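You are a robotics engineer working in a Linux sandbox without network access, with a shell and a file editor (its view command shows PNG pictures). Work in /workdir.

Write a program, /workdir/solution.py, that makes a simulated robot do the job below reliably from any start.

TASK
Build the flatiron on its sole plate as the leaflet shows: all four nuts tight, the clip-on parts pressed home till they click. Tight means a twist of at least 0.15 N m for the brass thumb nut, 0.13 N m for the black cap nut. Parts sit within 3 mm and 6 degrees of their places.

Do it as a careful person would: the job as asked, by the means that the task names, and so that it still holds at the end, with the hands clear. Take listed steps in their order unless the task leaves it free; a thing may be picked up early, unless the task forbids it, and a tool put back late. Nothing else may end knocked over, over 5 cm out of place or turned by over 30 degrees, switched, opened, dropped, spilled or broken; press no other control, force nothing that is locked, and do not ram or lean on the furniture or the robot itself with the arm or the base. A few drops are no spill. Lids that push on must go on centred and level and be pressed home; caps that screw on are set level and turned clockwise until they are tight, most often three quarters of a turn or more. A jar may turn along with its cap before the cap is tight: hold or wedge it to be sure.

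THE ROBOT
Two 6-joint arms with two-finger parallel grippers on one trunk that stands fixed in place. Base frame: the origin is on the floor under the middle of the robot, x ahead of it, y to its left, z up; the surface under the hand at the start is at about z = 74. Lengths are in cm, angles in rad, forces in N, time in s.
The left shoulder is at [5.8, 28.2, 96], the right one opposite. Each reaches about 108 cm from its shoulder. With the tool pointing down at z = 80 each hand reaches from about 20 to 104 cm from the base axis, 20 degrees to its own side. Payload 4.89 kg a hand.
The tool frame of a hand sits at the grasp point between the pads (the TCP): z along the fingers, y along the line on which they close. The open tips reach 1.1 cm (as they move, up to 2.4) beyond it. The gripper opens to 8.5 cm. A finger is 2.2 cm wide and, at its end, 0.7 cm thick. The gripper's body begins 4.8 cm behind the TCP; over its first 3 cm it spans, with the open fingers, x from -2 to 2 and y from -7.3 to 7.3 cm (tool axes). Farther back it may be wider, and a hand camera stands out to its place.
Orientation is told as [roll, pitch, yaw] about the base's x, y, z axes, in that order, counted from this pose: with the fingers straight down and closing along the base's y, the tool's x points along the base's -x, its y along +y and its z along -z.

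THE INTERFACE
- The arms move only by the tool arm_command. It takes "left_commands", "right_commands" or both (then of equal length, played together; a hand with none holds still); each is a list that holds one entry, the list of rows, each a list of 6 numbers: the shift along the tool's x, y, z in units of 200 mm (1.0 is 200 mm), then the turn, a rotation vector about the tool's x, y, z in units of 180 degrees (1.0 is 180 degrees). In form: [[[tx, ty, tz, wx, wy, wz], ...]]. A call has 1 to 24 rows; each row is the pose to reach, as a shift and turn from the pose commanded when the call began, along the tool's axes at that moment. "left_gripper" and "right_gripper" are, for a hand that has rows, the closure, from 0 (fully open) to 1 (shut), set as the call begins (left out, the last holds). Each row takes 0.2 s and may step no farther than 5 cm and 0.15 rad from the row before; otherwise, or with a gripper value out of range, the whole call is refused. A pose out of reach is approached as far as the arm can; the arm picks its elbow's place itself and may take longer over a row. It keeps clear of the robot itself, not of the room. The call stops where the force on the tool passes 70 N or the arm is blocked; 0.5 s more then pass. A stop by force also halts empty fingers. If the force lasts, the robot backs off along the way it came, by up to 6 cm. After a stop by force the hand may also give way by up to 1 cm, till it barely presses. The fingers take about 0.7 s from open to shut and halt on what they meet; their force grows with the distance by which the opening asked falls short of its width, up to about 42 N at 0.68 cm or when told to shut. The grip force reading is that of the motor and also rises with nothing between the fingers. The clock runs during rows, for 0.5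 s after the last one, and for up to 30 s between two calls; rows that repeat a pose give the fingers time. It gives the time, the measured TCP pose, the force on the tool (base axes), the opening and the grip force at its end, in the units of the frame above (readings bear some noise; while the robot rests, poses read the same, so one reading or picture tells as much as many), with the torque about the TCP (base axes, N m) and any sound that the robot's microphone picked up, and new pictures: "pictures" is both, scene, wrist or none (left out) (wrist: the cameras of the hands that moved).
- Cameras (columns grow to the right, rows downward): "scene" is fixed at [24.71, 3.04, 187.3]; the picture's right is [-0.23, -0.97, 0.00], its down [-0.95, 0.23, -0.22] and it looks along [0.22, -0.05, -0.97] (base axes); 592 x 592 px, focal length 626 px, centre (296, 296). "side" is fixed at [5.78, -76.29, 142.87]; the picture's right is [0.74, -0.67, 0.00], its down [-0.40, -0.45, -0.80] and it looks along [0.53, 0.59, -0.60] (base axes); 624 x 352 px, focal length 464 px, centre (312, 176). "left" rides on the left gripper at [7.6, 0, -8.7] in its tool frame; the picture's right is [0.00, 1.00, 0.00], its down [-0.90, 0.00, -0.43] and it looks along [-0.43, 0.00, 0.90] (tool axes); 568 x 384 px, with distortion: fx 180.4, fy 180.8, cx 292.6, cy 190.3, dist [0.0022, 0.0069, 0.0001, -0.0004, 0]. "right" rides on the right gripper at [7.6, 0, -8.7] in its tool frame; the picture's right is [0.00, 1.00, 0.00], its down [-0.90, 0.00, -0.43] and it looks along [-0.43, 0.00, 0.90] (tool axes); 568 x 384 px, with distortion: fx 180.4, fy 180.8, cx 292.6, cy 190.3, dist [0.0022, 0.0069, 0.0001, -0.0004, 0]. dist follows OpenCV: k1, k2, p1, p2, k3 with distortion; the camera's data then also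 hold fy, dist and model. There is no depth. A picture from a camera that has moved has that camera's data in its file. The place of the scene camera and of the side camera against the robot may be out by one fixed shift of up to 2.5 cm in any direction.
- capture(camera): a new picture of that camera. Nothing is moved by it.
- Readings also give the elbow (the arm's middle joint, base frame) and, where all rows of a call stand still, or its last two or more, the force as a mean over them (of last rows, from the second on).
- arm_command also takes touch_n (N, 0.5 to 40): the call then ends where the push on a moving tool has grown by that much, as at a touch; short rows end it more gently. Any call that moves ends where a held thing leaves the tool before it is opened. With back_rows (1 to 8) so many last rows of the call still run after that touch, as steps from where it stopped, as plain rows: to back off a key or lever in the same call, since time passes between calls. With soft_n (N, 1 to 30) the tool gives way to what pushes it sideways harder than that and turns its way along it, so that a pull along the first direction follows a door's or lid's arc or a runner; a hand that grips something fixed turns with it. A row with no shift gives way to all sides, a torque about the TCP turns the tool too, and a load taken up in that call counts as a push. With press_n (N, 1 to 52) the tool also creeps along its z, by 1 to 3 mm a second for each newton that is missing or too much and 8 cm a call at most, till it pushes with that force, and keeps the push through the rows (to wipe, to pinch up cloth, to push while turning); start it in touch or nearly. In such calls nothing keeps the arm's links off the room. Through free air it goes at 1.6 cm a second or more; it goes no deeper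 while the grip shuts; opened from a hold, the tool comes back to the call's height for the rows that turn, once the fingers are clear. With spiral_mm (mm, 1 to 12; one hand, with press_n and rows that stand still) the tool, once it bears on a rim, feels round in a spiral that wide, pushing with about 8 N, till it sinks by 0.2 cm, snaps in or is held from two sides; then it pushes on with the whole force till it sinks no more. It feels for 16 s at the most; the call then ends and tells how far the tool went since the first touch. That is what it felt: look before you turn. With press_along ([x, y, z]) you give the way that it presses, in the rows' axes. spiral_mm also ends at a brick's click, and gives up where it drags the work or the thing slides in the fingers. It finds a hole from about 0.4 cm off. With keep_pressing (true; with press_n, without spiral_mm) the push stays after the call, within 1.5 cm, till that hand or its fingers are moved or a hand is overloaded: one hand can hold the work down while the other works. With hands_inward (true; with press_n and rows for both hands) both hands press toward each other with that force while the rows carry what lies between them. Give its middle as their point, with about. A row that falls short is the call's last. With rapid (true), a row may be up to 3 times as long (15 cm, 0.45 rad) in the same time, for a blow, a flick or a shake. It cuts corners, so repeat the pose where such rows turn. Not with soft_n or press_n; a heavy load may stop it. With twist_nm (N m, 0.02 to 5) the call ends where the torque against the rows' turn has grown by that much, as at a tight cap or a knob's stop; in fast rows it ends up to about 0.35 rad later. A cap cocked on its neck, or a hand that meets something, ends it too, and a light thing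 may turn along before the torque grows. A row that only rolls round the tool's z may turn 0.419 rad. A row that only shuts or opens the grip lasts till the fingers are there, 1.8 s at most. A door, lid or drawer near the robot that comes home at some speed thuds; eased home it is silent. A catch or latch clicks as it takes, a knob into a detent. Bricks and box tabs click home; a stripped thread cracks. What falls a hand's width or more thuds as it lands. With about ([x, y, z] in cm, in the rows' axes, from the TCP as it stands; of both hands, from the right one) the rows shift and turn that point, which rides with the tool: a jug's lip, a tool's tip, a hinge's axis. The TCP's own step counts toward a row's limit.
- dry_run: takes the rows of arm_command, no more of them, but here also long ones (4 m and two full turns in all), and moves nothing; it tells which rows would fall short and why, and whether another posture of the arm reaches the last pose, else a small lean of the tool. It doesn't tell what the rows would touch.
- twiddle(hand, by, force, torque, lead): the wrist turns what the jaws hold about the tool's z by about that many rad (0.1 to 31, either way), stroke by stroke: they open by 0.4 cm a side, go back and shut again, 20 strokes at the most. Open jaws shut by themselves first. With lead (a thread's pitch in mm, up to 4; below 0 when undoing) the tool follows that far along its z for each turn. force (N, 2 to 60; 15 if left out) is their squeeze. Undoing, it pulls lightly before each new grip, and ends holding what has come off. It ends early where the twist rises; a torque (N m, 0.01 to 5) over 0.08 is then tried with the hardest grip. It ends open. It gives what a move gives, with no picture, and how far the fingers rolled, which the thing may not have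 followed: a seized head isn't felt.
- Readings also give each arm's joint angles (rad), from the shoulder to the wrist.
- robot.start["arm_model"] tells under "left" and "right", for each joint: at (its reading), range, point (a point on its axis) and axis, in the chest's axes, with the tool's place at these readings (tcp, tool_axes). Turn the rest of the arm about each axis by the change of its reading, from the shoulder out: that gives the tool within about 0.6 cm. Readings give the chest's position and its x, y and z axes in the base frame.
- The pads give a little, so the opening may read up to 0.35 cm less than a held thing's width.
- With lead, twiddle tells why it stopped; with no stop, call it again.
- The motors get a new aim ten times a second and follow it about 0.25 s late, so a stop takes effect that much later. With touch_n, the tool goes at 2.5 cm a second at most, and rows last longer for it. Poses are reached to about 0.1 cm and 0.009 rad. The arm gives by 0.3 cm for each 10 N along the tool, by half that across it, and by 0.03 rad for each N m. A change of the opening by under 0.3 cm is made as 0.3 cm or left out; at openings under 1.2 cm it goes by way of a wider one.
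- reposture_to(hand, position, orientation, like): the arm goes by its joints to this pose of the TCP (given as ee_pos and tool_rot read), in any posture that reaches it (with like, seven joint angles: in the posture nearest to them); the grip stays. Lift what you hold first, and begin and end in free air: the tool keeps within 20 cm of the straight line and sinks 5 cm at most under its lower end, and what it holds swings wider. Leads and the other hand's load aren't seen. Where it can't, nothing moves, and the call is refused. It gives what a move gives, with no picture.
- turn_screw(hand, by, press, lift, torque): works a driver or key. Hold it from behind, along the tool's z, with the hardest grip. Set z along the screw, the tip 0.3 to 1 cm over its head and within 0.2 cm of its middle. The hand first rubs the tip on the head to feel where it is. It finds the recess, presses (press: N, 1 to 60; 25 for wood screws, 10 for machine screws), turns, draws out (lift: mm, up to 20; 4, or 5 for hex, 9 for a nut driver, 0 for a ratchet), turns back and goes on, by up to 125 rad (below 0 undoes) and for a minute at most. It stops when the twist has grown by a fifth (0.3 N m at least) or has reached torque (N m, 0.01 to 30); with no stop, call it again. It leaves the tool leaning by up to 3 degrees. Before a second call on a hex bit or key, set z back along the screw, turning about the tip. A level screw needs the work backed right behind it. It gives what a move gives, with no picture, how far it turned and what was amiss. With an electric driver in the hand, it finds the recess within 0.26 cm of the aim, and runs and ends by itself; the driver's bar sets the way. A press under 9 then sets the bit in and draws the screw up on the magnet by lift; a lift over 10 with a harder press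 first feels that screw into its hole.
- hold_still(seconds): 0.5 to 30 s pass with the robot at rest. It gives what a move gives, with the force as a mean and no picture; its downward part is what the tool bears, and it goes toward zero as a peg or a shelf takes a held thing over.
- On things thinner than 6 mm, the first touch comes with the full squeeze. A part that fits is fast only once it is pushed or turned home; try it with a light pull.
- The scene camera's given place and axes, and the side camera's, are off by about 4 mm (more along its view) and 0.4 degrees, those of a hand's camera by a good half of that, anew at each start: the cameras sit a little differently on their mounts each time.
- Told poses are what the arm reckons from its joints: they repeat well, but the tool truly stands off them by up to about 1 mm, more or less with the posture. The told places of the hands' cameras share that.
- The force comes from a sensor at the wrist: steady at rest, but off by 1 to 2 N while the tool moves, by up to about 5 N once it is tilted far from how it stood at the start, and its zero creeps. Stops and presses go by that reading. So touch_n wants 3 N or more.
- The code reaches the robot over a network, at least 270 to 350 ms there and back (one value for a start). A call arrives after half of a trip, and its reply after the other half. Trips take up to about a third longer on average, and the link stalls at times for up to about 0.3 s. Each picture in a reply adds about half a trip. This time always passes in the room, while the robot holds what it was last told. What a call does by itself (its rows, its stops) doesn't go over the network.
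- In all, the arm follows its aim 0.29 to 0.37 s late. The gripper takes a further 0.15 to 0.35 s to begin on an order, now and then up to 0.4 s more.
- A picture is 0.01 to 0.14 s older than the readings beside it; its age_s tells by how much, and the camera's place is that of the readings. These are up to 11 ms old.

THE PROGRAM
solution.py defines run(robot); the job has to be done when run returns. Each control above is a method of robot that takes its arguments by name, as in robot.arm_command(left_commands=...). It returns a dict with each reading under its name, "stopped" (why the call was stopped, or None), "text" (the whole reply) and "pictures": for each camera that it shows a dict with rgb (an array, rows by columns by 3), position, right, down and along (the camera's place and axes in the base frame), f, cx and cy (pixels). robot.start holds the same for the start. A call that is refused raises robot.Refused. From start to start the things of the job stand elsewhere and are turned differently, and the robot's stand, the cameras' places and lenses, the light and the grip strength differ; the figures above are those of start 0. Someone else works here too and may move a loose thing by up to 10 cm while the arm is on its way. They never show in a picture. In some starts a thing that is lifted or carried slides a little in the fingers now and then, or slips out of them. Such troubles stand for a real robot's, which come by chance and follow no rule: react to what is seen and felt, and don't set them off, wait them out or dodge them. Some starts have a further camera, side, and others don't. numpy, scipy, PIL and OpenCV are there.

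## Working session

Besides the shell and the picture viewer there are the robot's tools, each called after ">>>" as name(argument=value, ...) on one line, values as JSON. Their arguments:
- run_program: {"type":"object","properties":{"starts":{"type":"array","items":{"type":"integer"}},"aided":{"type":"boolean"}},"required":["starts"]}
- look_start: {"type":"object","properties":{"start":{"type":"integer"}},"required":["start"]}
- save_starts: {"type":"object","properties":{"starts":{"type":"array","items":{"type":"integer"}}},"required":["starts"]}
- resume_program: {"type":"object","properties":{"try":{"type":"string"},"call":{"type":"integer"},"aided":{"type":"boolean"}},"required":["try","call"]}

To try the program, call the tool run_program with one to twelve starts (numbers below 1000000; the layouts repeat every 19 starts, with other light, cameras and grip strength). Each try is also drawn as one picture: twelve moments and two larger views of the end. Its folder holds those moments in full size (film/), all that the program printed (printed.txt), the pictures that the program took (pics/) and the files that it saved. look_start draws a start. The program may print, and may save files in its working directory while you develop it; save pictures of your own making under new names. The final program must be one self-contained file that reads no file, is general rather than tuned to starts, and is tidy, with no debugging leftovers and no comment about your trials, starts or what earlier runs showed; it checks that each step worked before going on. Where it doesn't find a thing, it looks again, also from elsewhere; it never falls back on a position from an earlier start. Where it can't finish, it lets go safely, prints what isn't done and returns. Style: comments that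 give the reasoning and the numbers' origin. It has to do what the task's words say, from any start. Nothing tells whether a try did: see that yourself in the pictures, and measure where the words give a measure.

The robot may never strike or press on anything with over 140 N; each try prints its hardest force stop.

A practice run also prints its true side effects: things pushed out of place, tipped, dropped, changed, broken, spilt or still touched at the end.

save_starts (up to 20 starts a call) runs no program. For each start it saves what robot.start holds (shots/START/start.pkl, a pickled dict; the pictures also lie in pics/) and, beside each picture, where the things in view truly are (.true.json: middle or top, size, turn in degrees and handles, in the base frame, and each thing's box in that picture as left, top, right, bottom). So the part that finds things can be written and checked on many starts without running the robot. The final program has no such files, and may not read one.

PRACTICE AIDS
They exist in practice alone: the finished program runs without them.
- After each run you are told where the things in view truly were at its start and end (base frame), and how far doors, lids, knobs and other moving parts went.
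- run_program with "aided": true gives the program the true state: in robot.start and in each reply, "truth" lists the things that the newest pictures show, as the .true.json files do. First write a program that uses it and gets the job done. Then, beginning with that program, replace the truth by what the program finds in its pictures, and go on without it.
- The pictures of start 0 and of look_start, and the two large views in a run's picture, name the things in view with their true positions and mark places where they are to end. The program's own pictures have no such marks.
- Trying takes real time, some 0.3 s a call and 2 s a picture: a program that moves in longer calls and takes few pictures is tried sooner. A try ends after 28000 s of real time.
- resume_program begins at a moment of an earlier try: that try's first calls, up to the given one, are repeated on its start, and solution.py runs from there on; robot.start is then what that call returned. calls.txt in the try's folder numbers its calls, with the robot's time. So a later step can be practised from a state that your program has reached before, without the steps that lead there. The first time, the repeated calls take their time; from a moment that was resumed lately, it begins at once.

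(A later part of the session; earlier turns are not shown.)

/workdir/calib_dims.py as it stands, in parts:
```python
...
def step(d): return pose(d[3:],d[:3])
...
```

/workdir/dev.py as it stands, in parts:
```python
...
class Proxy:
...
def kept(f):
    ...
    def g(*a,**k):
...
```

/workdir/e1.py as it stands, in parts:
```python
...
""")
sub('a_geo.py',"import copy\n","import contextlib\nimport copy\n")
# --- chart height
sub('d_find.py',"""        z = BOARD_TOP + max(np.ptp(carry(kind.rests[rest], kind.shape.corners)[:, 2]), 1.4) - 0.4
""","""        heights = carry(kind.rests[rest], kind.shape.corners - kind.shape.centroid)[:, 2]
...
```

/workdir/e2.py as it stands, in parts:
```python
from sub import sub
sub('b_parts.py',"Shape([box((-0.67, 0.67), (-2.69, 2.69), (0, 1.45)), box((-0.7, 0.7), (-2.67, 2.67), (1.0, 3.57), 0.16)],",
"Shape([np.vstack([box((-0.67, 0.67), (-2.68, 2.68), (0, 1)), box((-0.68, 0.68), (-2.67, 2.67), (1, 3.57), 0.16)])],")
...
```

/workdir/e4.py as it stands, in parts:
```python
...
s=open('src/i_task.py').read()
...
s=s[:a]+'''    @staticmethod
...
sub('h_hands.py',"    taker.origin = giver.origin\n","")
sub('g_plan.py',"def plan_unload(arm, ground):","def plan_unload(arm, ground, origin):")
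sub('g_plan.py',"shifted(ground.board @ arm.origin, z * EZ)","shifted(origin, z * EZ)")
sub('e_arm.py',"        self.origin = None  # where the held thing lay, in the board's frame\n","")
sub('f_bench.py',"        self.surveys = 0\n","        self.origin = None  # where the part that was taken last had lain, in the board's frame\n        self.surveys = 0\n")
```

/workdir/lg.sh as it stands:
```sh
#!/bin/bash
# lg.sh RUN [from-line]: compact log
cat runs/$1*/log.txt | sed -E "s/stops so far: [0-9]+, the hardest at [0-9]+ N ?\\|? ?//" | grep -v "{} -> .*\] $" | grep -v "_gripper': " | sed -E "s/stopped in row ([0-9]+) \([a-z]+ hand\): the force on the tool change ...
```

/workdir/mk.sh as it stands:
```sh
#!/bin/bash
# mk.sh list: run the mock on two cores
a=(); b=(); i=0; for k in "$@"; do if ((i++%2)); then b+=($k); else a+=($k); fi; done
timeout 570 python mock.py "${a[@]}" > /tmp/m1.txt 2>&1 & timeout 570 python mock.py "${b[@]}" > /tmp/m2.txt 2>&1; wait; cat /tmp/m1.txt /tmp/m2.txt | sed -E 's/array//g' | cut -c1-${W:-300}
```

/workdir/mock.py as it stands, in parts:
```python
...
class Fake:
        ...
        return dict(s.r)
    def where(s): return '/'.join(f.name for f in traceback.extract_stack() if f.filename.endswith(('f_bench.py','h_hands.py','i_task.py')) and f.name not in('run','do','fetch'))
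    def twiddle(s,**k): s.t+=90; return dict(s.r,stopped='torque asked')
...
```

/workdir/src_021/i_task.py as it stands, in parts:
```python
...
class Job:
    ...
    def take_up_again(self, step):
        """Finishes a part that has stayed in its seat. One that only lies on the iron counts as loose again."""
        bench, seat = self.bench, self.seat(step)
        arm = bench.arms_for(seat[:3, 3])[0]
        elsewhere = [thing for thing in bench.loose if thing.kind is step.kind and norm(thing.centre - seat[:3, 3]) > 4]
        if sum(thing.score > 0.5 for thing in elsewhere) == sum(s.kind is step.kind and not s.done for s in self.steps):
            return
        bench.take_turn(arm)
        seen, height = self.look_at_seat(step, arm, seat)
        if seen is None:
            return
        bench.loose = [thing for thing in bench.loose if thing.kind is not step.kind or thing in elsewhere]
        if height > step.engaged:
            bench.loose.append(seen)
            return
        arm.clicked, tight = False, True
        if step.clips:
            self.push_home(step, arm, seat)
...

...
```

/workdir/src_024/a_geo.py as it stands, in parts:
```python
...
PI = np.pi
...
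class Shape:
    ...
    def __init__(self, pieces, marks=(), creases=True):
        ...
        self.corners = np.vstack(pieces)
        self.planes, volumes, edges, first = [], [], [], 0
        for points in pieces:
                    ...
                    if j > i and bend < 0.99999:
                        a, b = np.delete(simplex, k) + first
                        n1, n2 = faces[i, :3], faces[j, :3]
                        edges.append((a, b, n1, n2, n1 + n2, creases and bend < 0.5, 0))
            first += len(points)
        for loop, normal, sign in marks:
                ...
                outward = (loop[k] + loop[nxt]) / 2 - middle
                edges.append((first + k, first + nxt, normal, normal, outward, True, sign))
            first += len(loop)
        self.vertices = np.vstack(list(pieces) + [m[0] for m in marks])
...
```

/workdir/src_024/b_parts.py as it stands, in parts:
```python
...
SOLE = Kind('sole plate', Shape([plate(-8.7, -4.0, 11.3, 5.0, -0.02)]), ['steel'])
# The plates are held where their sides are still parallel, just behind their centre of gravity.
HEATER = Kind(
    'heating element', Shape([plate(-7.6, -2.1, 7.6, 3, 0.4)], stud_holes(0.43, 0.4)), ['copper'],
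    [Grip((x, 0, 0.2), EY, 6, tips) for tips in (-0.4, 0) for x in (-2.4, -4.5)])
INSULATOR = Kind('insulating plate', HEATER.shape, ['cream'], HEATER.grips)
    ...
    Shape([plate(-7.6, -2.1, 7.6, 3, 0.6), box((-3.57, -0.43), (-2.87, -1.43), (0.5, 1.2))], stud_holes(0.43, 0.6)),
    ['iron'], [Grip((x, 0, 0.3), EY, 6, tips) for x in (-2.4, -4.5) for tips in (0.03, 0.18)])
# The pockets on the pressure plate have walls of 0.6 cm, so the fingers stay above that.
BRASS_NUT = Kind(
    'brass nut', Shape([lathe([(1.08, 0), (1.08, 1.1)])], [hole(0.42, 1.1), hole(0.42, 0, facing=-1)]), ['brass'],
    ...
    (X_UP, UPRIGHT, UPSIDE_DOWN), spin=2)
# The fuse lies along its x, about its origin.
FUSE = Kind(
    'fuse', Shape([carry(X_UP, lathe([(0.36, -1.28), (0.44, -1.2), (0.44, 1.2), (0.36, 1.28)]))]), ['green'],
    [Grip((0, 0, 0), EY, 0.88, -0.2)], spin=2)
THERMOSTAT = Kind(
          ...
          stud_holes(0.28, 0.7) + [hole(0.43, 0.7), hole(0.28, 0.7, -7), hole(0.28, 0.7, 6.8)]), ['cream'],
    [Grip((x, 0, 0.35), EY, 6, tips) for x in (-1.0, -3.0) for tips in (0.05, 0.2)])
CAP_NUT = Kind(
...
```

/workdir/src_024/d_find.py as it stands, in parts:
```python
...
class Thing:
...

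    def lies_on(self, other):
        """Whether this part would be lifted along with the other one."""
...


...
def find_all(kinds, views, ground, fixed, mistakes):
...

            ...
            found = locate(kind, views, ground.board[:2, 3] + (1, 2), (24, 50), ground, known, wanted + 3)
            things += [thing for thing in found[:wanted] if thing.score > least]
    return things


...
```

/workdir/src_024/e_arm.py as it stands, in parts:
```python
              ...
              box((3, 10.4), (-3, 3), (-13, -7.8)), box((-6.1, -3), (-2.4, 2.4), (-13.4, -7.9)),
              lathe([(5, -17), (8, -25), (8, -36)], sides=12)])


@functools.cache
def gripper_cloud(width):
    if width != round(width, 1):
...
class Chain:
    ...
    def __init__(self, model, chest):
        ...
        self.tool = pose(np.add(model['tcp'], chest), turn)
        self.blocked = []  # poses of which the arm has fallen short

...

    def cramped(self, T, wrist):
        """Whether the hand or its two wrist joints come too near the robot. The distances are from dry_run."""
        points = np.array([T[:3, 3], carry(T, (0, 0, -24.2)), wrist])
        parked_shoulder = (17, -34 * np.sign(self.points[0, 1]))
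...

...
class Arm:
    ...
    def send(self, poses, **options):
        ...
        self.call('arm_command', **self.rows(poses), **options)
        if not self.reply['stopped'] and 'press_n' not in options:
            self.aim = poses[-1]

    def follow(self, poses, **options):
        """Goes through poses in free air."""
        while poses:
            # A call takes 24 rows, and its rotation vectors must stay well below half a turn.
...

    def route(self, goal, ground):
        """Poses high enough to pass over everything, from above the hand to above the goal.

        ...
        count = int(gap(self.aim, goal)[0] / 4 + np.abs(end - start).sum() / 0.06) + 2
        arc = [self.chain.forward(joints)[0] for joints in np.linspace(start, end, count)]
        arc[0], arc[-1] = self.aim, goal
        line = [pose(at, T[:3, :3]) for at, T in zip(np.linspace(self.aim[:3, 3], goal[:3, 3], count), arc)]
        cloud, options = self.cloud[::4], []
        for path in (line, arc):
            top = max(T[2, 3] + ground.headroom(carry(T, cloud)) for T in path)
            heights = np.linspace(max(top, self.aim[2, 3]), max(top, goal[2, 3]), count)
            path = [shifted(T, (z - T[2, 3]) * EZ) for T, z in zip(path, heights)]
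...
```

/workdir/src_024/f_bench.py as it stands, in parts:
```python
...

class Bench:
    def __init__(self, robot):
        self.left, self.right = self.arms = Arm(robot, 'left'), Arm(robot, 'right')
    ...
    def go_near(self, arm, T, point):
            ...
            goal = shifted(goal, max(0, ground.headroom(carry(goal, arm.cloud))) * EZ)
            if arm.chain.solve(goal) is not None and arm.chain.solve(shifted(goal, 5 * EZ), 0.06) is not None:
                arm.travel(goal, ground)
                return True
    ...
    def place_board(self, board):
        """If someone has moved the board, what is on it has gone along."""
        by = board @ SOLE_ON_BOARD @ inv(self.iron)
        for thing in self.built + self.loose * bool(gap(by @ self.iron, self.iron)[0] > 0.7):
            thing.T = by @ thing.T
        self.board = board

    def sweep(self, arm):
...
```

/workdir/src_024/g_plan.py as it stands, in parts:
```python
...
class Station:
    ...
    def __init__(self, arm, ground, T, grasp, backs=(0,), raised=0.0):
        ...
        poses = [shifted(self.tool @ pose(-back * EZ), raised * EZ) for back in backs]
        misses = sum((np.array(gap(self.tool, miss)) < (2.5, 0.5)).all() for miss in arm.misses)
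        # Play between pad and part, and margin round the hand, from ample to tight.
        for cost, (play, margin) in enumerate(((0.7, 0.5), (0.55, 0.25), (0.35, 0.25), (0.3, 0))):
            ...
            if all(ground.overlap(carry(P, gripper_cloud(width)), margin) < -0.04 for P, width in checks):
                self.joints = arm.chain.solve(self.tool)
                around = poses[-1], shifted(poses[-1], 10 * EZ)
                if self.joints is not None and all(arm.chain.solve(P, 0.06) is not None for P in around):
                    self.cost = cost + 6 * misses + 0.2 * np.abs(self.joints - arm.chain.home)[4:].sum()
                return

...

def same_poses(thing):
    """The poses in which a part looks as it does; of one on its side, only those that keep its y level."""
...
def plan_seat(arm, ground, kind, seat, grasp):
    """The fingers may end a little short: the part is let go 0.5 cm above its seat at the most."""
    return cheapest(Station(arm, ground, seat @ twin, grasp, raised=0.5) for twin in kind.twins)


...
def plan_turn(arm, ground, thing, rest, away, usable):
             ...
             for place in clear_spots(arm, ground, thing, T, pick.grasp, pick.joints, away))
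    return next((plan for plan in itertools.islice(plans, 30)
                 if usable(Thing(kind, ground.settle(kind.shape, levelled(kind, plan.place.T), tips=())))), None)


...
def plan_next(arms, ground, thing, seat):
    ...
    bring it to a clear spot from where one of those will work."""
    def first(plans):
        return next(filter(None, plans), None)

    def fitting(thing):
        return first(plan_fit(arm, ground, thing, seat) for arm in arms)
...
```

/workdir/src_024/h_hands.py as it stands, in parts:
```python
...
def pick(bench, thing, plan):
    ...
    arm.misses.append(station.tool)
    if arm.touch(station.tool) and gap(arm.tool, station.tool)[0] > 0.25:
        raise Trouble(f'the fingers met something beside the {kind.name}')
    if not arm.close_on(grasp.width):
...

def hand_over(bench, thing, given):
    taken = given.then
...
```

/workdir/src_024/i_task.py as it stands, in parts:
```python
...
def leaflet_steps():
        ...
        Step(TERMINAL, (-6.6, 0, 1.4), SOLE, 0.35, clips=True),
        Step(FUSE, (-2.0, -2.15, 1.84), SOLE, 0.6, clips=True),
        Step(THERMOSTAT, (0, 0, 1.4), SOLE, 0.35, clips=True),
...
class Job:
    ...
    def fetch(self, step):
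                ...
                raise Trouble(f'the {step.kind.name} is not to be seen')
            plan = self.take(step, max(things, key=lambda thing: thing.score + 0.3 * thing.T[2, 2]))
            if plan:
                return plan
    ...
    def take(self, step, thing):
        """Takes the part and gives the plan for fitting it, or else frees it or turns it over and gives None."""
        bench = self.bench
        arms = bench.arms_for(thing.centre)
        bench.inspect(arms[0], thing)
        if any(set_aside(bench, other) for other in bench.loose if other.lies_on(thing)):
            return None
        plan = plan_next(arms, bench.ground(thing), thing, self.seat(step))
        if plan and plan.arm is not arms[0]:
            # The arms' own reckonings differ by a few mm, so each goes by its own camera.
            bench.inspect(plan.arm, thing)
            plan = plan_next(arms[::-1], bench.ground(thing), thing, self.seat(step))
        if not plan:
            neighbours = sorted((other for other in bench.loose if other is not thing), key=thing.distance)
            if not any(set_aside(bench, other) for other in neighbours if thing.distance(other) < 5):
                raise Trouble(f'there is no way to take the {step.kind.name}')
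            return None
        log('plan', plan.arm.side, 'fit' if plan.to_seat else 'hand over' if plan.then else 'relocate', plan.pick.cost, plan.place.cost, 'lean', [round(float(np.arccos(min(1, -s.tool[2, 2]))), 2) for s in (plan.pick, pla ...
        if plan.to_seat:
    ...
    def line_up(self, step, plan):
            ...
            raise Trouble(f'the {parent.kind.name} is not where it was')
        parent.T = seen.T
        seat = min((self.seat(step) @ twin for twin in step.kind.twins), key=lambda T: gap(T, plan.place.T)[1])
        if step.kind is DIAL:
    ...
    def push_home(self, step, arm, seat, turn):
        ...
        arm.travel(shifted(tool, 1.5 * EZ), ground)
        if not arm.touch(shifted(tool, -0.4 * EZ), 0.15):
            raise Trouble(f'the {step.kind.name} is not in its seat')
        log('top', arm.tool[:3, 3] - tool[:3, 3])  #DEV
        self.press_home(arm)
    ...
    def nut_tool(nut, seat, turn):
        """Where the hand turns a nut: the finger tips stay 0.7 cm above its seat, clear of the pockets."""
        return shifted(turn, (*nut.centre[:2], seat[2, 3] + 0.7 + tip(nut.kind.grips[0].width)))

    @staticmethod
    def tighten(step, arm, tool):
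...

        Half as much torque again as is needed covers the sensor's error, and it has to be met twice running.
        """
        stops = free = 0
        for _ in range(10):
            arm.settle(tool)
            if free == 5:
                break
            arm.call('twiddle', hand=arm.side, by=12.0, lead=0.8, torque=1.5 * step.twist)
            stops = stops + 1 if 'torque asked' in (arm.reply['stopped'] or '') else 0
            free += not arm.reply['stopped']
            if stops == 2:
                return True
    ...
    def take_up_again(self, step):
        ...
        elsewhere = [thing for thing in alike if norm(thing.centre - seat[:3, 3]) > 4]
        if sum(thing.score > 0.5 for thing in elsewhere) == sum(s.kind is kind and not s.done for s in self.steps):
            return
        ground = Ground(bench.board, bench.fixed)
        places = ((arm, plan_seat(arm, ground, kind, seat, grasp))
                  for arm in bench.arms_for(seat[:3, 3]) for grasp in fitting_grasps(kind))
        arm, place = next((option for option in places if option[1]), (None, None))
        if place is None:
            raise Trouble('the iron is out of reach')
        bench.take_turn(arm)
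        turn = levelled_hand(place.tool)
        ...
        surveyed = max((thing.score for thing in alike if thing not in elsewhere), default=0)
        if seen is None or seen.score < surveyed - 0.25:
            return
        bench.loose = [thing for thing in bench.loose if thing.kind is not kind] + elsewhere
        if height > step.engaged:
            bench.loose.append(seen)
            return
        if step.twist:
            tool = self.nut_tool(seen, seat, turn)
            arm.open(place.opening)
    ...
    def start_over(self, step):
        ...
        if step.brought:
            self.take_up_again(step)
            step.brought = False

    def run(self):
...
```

```bash
cd /workdir; cat > /tmp/ed.py <<'EOF'
from sub import sub
# --- parts
sub('b_parts.py','''# The plates are held where their sides are still parallel, just behind their centre of gravity.
''','''# The plates are held where their sides are still parallel, if possible just behind their centre of gravity.
''')
sub('b_parts.py','''for tips in (-0.4, 0) for x in (-2.4, -4.5)])''','''for tips in (-0.4, 0) for x in (-2.4, -4.5, -0.6)])''')
sub('b_parts.py','''[Grip((x, 0, 0.3), EY, 6, tips) for x in (-2.4, -4.5) for tips in (0.03, 0.18)])''','''[Grip((x, 0, 0.3), EY, 6, tips) for x in (-2.4, -4.5, -0.6) for tips in (0.03, 0.18)])''')
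sub('b_parts.py','''# The pockets on the pressure plate have walls of 0.6 cm, so the fingers stay above that.
BRASS_NUT''','''BRASS_NUT''')
sub('b_parts.py','''# The fuse lies along its x, about its origin.
''','''# The fuse lies along its x, about its origin. The tips reach well past its middle, or they would squeeze it out.
''')
sub('b_parts.py','''[Grip((0, 0, 0), EY, 0.88, -0.2)], spin=2)''','''[Grip((0, 0, 0), EY, 0.88, tips) for tips in (-0.3, -0.2)], spin=2)''')
sub('b_parts.py','''for x in (-1.0, -3.0) for tips in (0.05, 0.2)])''','''for x in (-1.0, -3.0, 1.0) for tips in (0.05, 0.2)])''')
# --- find
sub('d_find.py','''            things += [thing for thing in found[:wanted] if thing.score > least]
''','''            # Two candidates may have led to the same part.
            found = [thing for k, thing in enumerate(found) if not any(
                other.kind is kind and norm(other.centre - thing.centre) < 1 for other in found[:k] + things + fixed)]
            things += [thing for thing in found[:wanted] if thing.score > least]
''')
# --- arm
sub('e_arm.py','''              lathe([(5, -17), (8, -25), (8, -36)], sides=12)])
''','''              lathe([(5, -17), (8, -25), (8, -36)], sides=12)])
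WRIST_CENTRE = (0, 0, -24.2)
# The forearm and the wrist joints stand out by less than 7 cm from their centre lines; this is half such a ball.
UNDERSIDE = lathe([(7 * np.sin(a), -7 * np.cos(a)) for a in (0.15, 0.6, 1.1, PI / 2)], sides=8)
''')
sub('e_arm.py','''    def cramped(self, T, wrist):''','''    def links(self, joints):
        """Points under the wrist and the forearm's end, in the tool's frame. They come low when the hand leans."""
        T, _, points = self.forward(joints)
        bends = [points[3] + 25 * unit(points[2] - points[3]), points[3], points[4], carry(T, WRIST_CENTRE)]
        spine = np.vstack([np.linspace(a, b, 5) for a, b in zip(bends, bends[1:])])
        return carry(inv(T), (spine[:, None] + UNDERSIDE).reshape(-1, 3))

    def cramped(self, T, wrist):''')
sub('e_arm.py','''carry(T, (0, 0, -24.2)), wrist])''','''carry(T, WRIST_CENTRE), wrist])''')
sub('e_arm.py','''self.blocked = []  # poses of which the arm has fallen short''','''self.blocked = []  # poses that the arm has failed to reach''')
sub('e_arm.py','''        if not self.reply['stopped'] and 'press_n' not in options:
            self.aim = poses[-1]
''','''        if not self.reply['stopped'] and 'press_n' not in options:
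            self.aim = poses[-1]
        if 'arm was blocked' in (self.reply['stopped'] or ''):
            self.chain.blocked.append(poses[-1])
            raise Trouble(f'the {self.side} arm was blocked')
''')
sub('e_arm.py','''        arc = [self.chain.forward(joints)[0] for joints in np.linspace(start, end, count)]
''','''        postures = np.linspace(start, end, count)
        arc = [self.chain.forward(joints)[0] for joints in postures]
''')
sub('e_arm.py','''        cloud, options = self.cloud[::4], []
        for path in (line, arc):
            top = max(T[2, 3] + ground.headroom(carry(T, cloud)) for T in path)
''','''        hand, options = self.cloud[::4], []
        clouds = [np.vstack([hand, self.chain.links(joints)]) for joints in postures]
        for path in (line, arc):
            top = max(T[2, 3] + ground.headroom(carry(T, cloud)) for T, cloud in zip(path, clouds))
''')
# --- bench
sub('f_bench.py','''            if arm.chain.solve(goal) is not None and arm.chain.solve(shifted(goal, 5 * EZ), 0.06) is not None:
''','''            if arm.posture(goal, ground) is not None and arm.chain.solve(shifted(goal, 5 * EZ), 0.06) is not None:
''')
sub('e_arm.py','''    def route(self, goal, ground):''','''    def posture(self, goal, ground):
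        """Joint angles for a pose, or None if it is out of reach or the arm would come within 2 cm of something."""
        joints = self.chain.solve(goal)
        clear = joints is not None and ground.overlap(carry(goal, self.chain.links(joints)), 2.0) < 0
        return joints if clear else None

    def route(self, goal, ground):''')
sub('f_bench.py','''        """If someone has moved the board, what is on it has gone along."""
        by = board @ SOLE_ON_BOARD @ inv(self.iron)
        for thing in self.built + self.loose * bool(gap(by @ self.iron, self.iron)[0] > 0.7):
            thing.T = by @ thing.T
        self.board = board
''','''        """If someone has moved the board, what is on it has gone along."""
        by = board @ SOLE_ON_BOARD @ inv(self.iron)
        move_all(self.built + self.loose * bool(gap(by @ self.iron, self.iron)[0] > 0.7), by)
        self.board = board
''')
sub('f_bench.py','''class Bench:
''','''def move_all(things, by):
    for thing in things:
        thing.T = by @ thing.T


class Bench:
''')
# --- plan
sub('g_plan.py','''        misses = sum((np.array(gap(self.tool, miss)) < (2.5, 0.5)).all() for miss in arm.misses)
''','''        # A way that has gone wrong is tried once more, but only for want of another.
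        misses = sum((np.array(gap(self.tool, miss)) < (2.5, 0.5)).all() for miss in arm.misses)
        if misses > 1:
            return
''')
sub('g_plan.py','''                self.joints = arm.chain.solve(self.tool)
''','''                self.joints = arm.posture(self.tool, ground)
''')
sub('g_plan.py','''    """The fingers may end a little short: the part is let go 0.5 cm above its seat at the most."""
    return cheapest(Station(arm, ground, seat @ twin, grasp, raised=0.5) for twin in kind.twins)
''','''    """The fingers may end a little short, as the part is in its seat's mouth from about 0.5 cm above it."""
    return first(cheapest(Station(arm, ground, seat @ twin, grasp, raised=raised) for twin in kind.twins)
                 for raised in (0.55, 0.8))


def way_to_seat(arms, ground, kind, seat):
    """The first of the arms that can work at a seat, with its station there; or None."""
    places = ((arm, plan_seat(arm, ground, kind, seat, grasp)) for arm in arms for grasp in fitting_grasps(kind))
    return first(option for option in places if option[1])
''')
sub('g_plan.py','''def same_poses(thing):''','''def first(options):
    return next(filter(None, options), None)


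def same_poses(thing):''')
sub('g_plan.py','''    def first(plans):
        return next(filter(None, plans), None)

''','')
sub('g_plan.py','''                    self.cost = cost + 6 * misses + 0.2 * np.abs(self.joints - arm.chain.home)[4:].sum()
''','''                    self.cost = cost + 6 * misses + 12 * raised + 0.2 * np.abs(self.joints - arm.chain.home)[4:].sum()
''')
sub('g_plan.py','''    return next((plan for plan in itertools.islice(plans, 30)
                 if usable(Thing(kind, ground.settle(kind.shape, levelled(kind, plan.place.T), tips=())))), None)
''','''    return first(plan for plan in itertools.islice(plans, 30)
                 if usable(Thing(kind, ground.settle(kind.shape, levelled(kind, plan.place.T), tips=()))))
''')
sub('a_geo.py','''edges, first = [], [], [], 0''','''edges, base = [], [], [], 0''')
sub('a_geo.py','''np.delete(simplex, k) + first''','''np.delete(simplex, k) + base''')
sub('a_geo.py','''            first += len(points)''','''            base += len(points)''')
sub('a_geo.py','''(first + k, first + nxt,''','''(base + k, base + nxt,''')
sub('a_geo.py','''            first += len(loop)''','''            base += len(loop)''')
# --- hands
sub('h_hands.py','''    if arm.touch(station.tool) and gap(arm.tool, station.tool)[0] > 0.25:
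''','''    if not arm.touch(station.tool):
        arm.settle(station.tool)
    elif gap(arm.tool, station.tool)[0] > 0.25:
''')
sub('h_hands.py','''def hand_over(bench, thing, given):''','''def make_room(bench, round_what, wanted):
    """Sets aside the nearest loose part, other than the wanted one, within the open fingers' reach of 5 cm."""
    neighbours = sorted((other for other in bench.loose if other is not wanted), key=round_what.distance)
    if not any(set_aside(bench, other) for other in neighbours if round_what.distance(other) < 5):
        raise Trouble(f'there is no way to take the {wanted.kind.name} to its seat')


def hand_over(bench, thing, given):''')
# --- task
sub('i_task.py','''        Step(FUSE, (-2.0, -2.15, 1.84), SOLE, 0.6, clips=True),''','''        Step(FUSE, (-2.0, -2.15, 1.84), SOLE, 0.75, clips=True),''')
sub('i_task.py','''            plan = self.take(step, max(things, key=lambda thing: thing.score + 0.3 * thing.T[2, 2]))
''','''            # Of two nuts, one that has fallen on the iron goes first, then the one that stands and shows best.
            iron = self.bench.built[0]
            plan = self.take(step, max(things, key=lambda t: t.lies_over(iron) + t.score + 0.3 * t.T[2, 2]))
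''')
sub('d_find.py','''    def lies_on(self, other):''','''    def lies_over(self, flat):
        """Whether this part's middle is somewhere above a flat part."""
        return flat.kind.shape.distance(carry(inv(flat.T), self.centre[None]) * (1, 1, 0))[0] < 0.1

    def lies_on(self, other):''')
sub('i_task.py','''        bench = self.bench
        arms = bench.arms_for(thing.centre)
        bench.inspect(arms[0], thing)
        if any(set_aside(bench, other) for other in bench.loose if other.lies_on(thing)):
            return None
        plan = plan_next(arms, bench.ground(thing), thing, self.seat(step))
        if plan and plan.arm is not arms[0]:
            # The arms' own reckonings differ by a few mm, so each goes by its own camera.
            bench.inspect(plan.arm, thing)
            plan = plan_next(arms[::-1], bench.ground(thing), thing, self.seat(step))
        if not plan:
            neighbours = sorted((other for other in bench.loose if other is not thing), key=thing.distance)
            if not any(set_aside(bench, other) for other in neighbours if thing.distance(other) < 5):
                raise Trouble(f'there is no way to take the {step.kind.name}')
            return None
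''','''        bench, seat = self.bench, self.seat(step)
        arms = bench.arms_for(thing.centre)
        if not way_to_seat(arms, bench.ground(thing), step.kind, seat):
            return make_room(bench, Thing(step.kind, seat), thing)
        bench.inspect(arms[0], thing)
        if any(set_aside(bench, other) for other in bench.loose if other.lies_on(thing)):
            return None
        plan = plan_next(arms, bench.ground(thing), thing, seat)
        if plan and plan.arm is not arms[0]:
            # The arms' own reckonings differ by a few mm, so each goes by its own camera.
            bench.inspect(plan.arm, thing)
            plan = plan_next(arms[::-1], bench.ground(thing), thing, seat)
        if not plan:
            return make_room(bench, thing, thing)
''')
sub('i_task.py','''        parent.T = seen.T
''','''        move_all(bench.built, seen.T @ inv(parent.T))
''')
sub('i_task.py','''        """Where the hand turns a nut: the finger tips stay 0.7 cm above its seat, clear of the pockets."""
        return shifted(turn, (*nut.centre[:2], seat[2, 3] + 0.7 + tip(nut.kind.grips[0].width)))
''','''        """Where the hand turns a nut. Round the brass ones the tips have to clear pockets with walls of 0.6 cm."""
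        tips = 0.7 if nut.kind is BRASS_NUT else 0.45
        return shifted(turn, (*nut.centre[:2], seat[2, 3] + tips + tip(nut.kind.grips[0].width)))
''')
sub('i_task.py','''it has to be met twice running.
        """
        stops = free = 0
        for _ in range(10):
            arm.settle(tool)
''','''it has to be met twice.
        """
        width = step.kind.grips[0].width
        stops = free = 0
        for _ in range(12):
            if arm.width < width + 0.4:  # the hard grip has slid off over the nut's top
                arm.open(width + 1.1)
                arm.rest()
            arm.settle(tool)
''')
sub('i_task.py','''            stops = stops + 1 if 'torque asked' in (arm.reply['stopped'] or '') else 0
            free += not arm.reply['stopped']
''','''            stopped = arm.reply['stopped']
            stops = stops + ('torque asked' in stopped) if stopped else 0
            free += not stopped
''')
sub('i_task.py','''        if sum(thing.score > 0.5 for thing in elsewhere) == sum(s.kind is kind and not s.done for s in self.steps):
            return
        ground = Ground(bench.board, bench.fixed)
        places = ((arm, plan_seat(arm, ground, kind, seat, grasp))
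                  for arm in bench.arms_for(seat[:3, 3]) for grasp in fitting_grasps(kind))
        arm, place = next((option for option in places if option[1]), (None, None))
        if place is None:
            raise Trouble('the iron is out of reach')
''','''        # If all parts of its kind were found elsewhere, the seat has to show a clearer one than the least of them.
        unfitted = sum(other.kind is kind and not other.done for other in self.steps)
        rival = min(thing.score for thing in elsewhere) if len(elsewhere) == unfitted else 0
        if rival > 0.5:
            return
        way = way_to_seat(bench.arms_for(seat[:3, 3]), Ground(bench.board, bench.fixed), kind, seat)
        if not way:
            raise Trouble('the iron is out of reach')
        arm, place = way
''')
sub('i_task.py','''seen.score < surveyed - 0.25:''','''seen.score < max(surveyed - 0.25, rival):''')
sub('i_task.py','''            self.take_up_again(step)
            step.brought = False
''','''            self.take_up_again(step)
''')
EOF
PYTHONPATH=/workdir python /tmp/ed.py && python build.py /tmp/final.py && python t51.py 2>&1 | sed -n '3,9p'
```

```text
2237 lines; long: []
left 0.11138825068640301 [ 0.55  -0.75   0.202] <dev.Station object at 0x7f42dbd14190>
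left 0.11138825068640301 [ 0.55  -0.75   0.202] <dev.Station object at 0x7f42dbc8a7a0>
left 0.01138825082064443 [ 0.55  -0.75   0.302] <dev.Station object at 0x7f42dbd0ce50>
left 0.01138825082064443 [ 0.55  -0.75   0.302] <dev.Station object at 0x7f42dbd28410>
right 0.11138825068640301 [ 0.55  -0.75   0.202] <dev.Station object at 0x7f42dbc7a5d0>
right 0.11138825068640301 [ 0.55  -0.75   0.202] <dev.Station object at 0x7f42dbd59a70>
right 0.01138825082064443 [ 0.55  -0.75   0.302] <dev.Station object at 0x7f42dfdab6e0>
```

```bash
cd /workdir; cat > /tmp/ed.py <<'EOF'
from sub import sub
sub('i_task.py','''        if not arm.touch(shifted(tool, -0.4 * EZ), 0.15):
            raise''','''        if not arm.touch(shifted(tool, -0.4 * EZ), 0.15):
            step.brought = False
            raise''')
sub('i_task.py','''        if height > step.engaged:
            bench.loose.append(seen)
            return
''','''        if height > step.engaged:
            if not any(seen.same_as(mistake) for mistake in bench.mistakes):
                bench.loose.append(seen)
            return
''')
sub('d_find.py','''    def lies_over(self, flat):''','''    def same_as(self, other):
        return self.kind is other.kind and norm(self.centre - other.centre) < 1

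    def lies_over(self, flat):''')
sub('d_find.py','''            found = [thing for k, thing in enumerate(found) if not any(
                other.kind is kind and norm(other.centre - thing.centre) < 1 for other in found[:k] + things + fixed)]
''','''            found = [thing for k, thing in enumerate(found) if not any(map(thing.same_as, found[:k] + things + fixed))]
''')
EOF
PYTHONPATH=/workdir python /tmp/ed.py; cat > t53.py <<'EOF'
from t51 import *
j=last('024_start140',735); b=j.bench; st=[s for s in j.steps if not s.done][0]; th=[t for t in b.loose if t.kind is HEEL_REST][0]
th.T=kept(glob.glob('runs/024_start140/k0734*')[0])[1].T; g=b.ground(th); t0=time.time()
print(th.centre, th.T[2,:3], b.iron[:3,3], b.board[:3,3])
p=plan_next(b.arms,g,th,j.seat(st)); print(time.time()-t0,p.arm.side,p.pick.tool[:3,3],p.pick.tool[:3,2],p.pick.cost,p.place.tool[:3,3],p.place.tool[:3,2],p.place.T[2,:3])
print('clear',g.overlap(carry(p.pick.tool,p.arm.chain.links(p.pick.joints)),2.0))
v=kept(glob.glob('runs/024_start140/k0738*')[0])[0][0]; T=v.tool.copy(); T[:3,3]=(79.98,-16.48,81.51)
for TT in (T,shifted(T,np.array((81.606,-15.911,77.23))-T[:3,3]),v.tool):
    q=b.left.chain.solve(TT,0); print(TT[:3,3],g.overlap(carry(TT,b.left.chain.links(q)),2.0))
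f=sorted(glob.glob('runs/024_start145/k*inspect_pressure*'))[0]
j=last('024_start145',136); b=j.bench; st=[s for s in j.steps if not s.done][0]
th=[t for t in b.loose if t.kind is PRESSURE_PLATE][0]; th.T=kept(f)[1].T; g=b.ground(th); t0=time.time()
p=plan_next(b.arms,g,th,j.seat(st)); print(time.time()-t0,p and (p.arm.side,p.to_seat,p.pick.cost,p.pick.grasp.grip.middle,p.pick.grasp.grip.tips))
EOF
python t53.py; ./lg.sh 024_start140 | grep -B3 -A1 "forearm leant" | head -8 | cut -c1-200
```

```text
runs/024_start140/c0722_placed.pkl
[ 82.148 -15.808  75.579] [1. 0. 0.] [67.411 -7.659 75.614] [65.964 -8.555 74.89 ]
3.137845754623413 left [ 81.074 -16.012  77.223] [ 0.539  0.102 -0.836] 0.6183684025876826 [ 57.886 -22.483  78.026] [ 0.54  -0.54  -0.645] [0.12  0.    0.993]
clear -0.46871224384109667
[ 79.98 -16.48  81.51] -1.1500832821500637
[ 81.606 -15.911  77.23 ] 3.401755530048419
[ 79.23 -16.33  79.79] 0.5522890345508813
runs/024_start145/c0129_placed.pkl
13.034818649291992 ('left', False, np.float64(3.0769508830185104), array([-0.6,  0. ,  0.3]), 0.03)
[734 2190s] inspect heel rest 0.757 was 0.721 moved 0.111 [ 82.148 -15.808  75.579] tilt 90.000
[734 2190s] plan left relocate 0.653 1.303 lean [0.76, 0.81]
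[738 2201s] hover heel rest 0.783 [ 0.014  0.034 -0.   ]
  [739 2204s] {'touch_n': 5.0} -> [79.98, -16.48, 81.51] w=6.79 F=[0.6, 0.9, -0.3] M=[-0.03, 0.09, -0.1] the left forearm leant on something, up to 81 N | hardest press of base, trunk or arm so far: 8
[739 2204s] TROUBLE the fingers met something beside the heel rest
--
[782 2295s] inspect heel rest 0.749 was 0.764 moved 0.099 [ 82.14  -15.806  75.586] tilt 90.000
[782 2295s] plan left relocate 6.653 1.302 lean [0.76, 0.81]
```

```bash
cd /workdir; ./mk.sh 0 1 2 3 4 5 6 7 8 9 10 11
```

```text
0 OK 2052s cpu 27 term:r-rel ther:l-rel hand:r-han heel:r-rel cord:l-rel cord:r-rel
2 OK 2078s cpu 96 bras:r-rel bras:l-rel term:r-rel ther:r-rel hand:r-han heel:r-rel cord:r-rel(3.1)
4 OK 2048s cpu 21 term:r-rel ther:r-rel aside[handle True] hand:r-han heel:r-rel cord:l-rel
6 OK 2103s cpu 27 term:l-rel ther:r-rel cap :l-fit(3.2) dial:l-fit(3.2) hand:r-han lamp:l-rel lamp:l-rel heel:l-rel heel:r-rel cord:l-rel
8 OK 2105s cpu 40 bras:l-rel term:l-rel term:l-rel ther:r-rel(3.0) ther:r-rel hand:r-han heel:r-rel cord:l-rel(3.0)
10 OK 2036s cpu 20 term:r-rel ther:r-rel hand:r-han heel:l-rel heel:l-rel cord:l-rel(2.6)
1 OK 2079s cpu 34 term:l-rel term:l-rel ther:r-rel hand:r-han heel:r-rel heel:r-rel cord:r-rel
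3 OK 2096s cpu 34 term:r-rel ther:l-rel dial:l-rel hand:r-han lamp:l-rel heel:l-rel cord:r-rel
5 OK 2040s cpu 25 term:r-rel term:r-rel ther:l-rel hand:r-han heel:r-rel cord:l-rel
7 OK 2095s cpu 38 term:l-rel ther:l-rel hand:r-han heel:r-rel heel:l-rel cord:r-rel cord:r-rel
9 OK 2099s cpu 21 bras:r-rel term:l-rel ther:l-rel hand:r-han heel:r-rel heel:r-rel cord:r-rel
11 OK 2134s cpu 77 bras:r-rel bras:l-rel term:r-rel(3.3) ther:r-rel cap :l-rel heel:r-rel cord:l-rel cord:l-rel
```

```bash
cd /workdir; ./mk.sh 12 13 14 15 16 17 18 19 20 21 22 23 24 25
```

```text
12 OK 2067s cpu 36 term:l-rel ther:r-rel cap :l-rel hand:r-han heel:l-rel heel:l-rel cord:r-rel(3.2)
14 OK 2104s cpu 36 term:r-rel ther:r-rel hand:r-han heel:l-rel heel:r-rel cord:l-rel cord:r-rel
16 OK 2085s cpu 33 term:r-rel term:r-rel(3.3) ther:r-rel hand:r-han heel:r-rel heel:l-rel cord:l-rel
18 OK 2129s cpu 30 term:r-rel ther:r-rel(3.1) cap :r-rel cap :r-rel heel:r-rel heel:r-rel cord:r-rel cord:r-rel
20 OK 2125s cpu 32 term:l-rel term:l-rel ther:r-rel hand:r-han heel:r-rel heel:r-rel cord:l-rel cord:l-rel
22 OK 2147s cpu 41 bras:r-rel bras:r-rel term:r-rel ther:r-rel dial:l-rel hand:r-han heel:l-rel cord:r-rel
24 OK 2087s cpu 21 term:r-rel term:r-rel ther:l-rel hand:r-han heel:r-rel cord:r-rel cord:r-rel
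13 OK 2103s cpu 42 term:r-rel ther:r-rel ther:l-rel hand:r-han heel:l-rel cord:r-rel cord:r-rel
15 OK 2071s cpu 28 term:r-rel term:r-rel ther:r-rel(3.4) deck:r-fit(3.3) hand:r-han heel:r-rel heel:r-rel cord:r-rel
17 OK 2002s cpu 20 term:r-rel ther:r-rel heel:l-rel heel:l-rel cord:r-rel
19 OK 2214s cpu 49 pres:r-rel(3.2) term:r-rel ther:l-rel cap :r-rel cap :r-rel dial:r-rel hand:r-han heel:r-rel cord:l-rel cord:r-rel
21 OK 2426s cpu 38 !!brass nut bras:r-rel bras:r-rel !!brass nut bras:r-rel bras:l-rel bras:r-rel bras:r-rel term:r-rel term:r-rel ther:r-rel dial:r-rel(3.5) hand:r-han heel:r-rel cord:r-rel(3.1)
23 FAILED 786s cpu 46 !!brass nut bras:l-rel bras:r-rel !!brass nut bras:r-rel bras:r-rel !!brass nut bras:r-rel bras:r-rel !!brass nut
25 FAILED 699s cpu 31 !!brass nut !!brass nut bras:l-rel bras:r-rel !!brass nut bras:r-rel bras:l-rel !!brass nut
```

```bash
cd /workdir; grep -l CRASH runs/02[0-4]_*/log.txt; env | grep -i -E "omp|blas"; nproc; python -c "import os;print(os.cpu_count(), len(os.sched_getaffinity(0)))"; cat > /tmp/thr.py <<'EOF'
import sys,os,time
import numpy as np, cv2
n0=cv2.getNumThreads()
sys.path.insert(0,'/workdir')
from dev import *
if sys.argv[1]=='free': cv2.setNumThreads(n0)
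views,board,iron,leaf,loose=kept(sorted(glob.glob('/workdir/runs/024_start135/k*survey*'))[1])
t=time.time(); c=time.process_time()
fixed=[Thing(SOLE,iron),Thing(STUDS,iron),Thing(LEAFLET,leaf)]
r=find_all([BRASS_NUT,BRASS_NUT,FUSE,DECK],views,Ground(board,fixed[:1]),fixed,[])
print(sys.argv[1],n0,len(r),round(time.time()-t,1),round(time.process_time()-c,1))
EOF
for i in 1 2 3 4; do python /tmp/thr.py free & done; wait; for i in 1 2 3 4; do OMP_NUM_THREADS=1 OPENBLAS_NUM_THREADS=1 python /tmp/thr.py one & done; wait
```

```text
runs/023_start115/log.txt
runs/023_start118/log.txt
2
2 2
free 2 4 7.9 3.2
free 2 4 8.9 3.3
free 2 4 9.1 3.5
free 2 4 8.9 3.4
one 2 4 10.3 3.0
one 2 4 10.6 3.0
one 2 4 10.2 2.9
one 2 4 10.5 3.0
```

```bash
cd /workdir; python build.py && rm -rf src_025 && cp -r src src_025 && grep -n -E "DEV|log\(|keep\(|checkpoint|open\(['\"]" solution.py; python -c "
import importlib.util as u; s=u.spec_from_file_location('s','/workdir/solution.py'); m=u.module_from_spec(s); s.loader.exec_module(m); print(m.run)"; python -m pyflakes solution.py 2>&1 | head
```

```text
2241 lines; long: []
410:        self.tones = np.log(self.rgb + 8) @ TONES.T
<function run at 0x7f8d412b9d00>
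python3.13: No module named pyflakes
```

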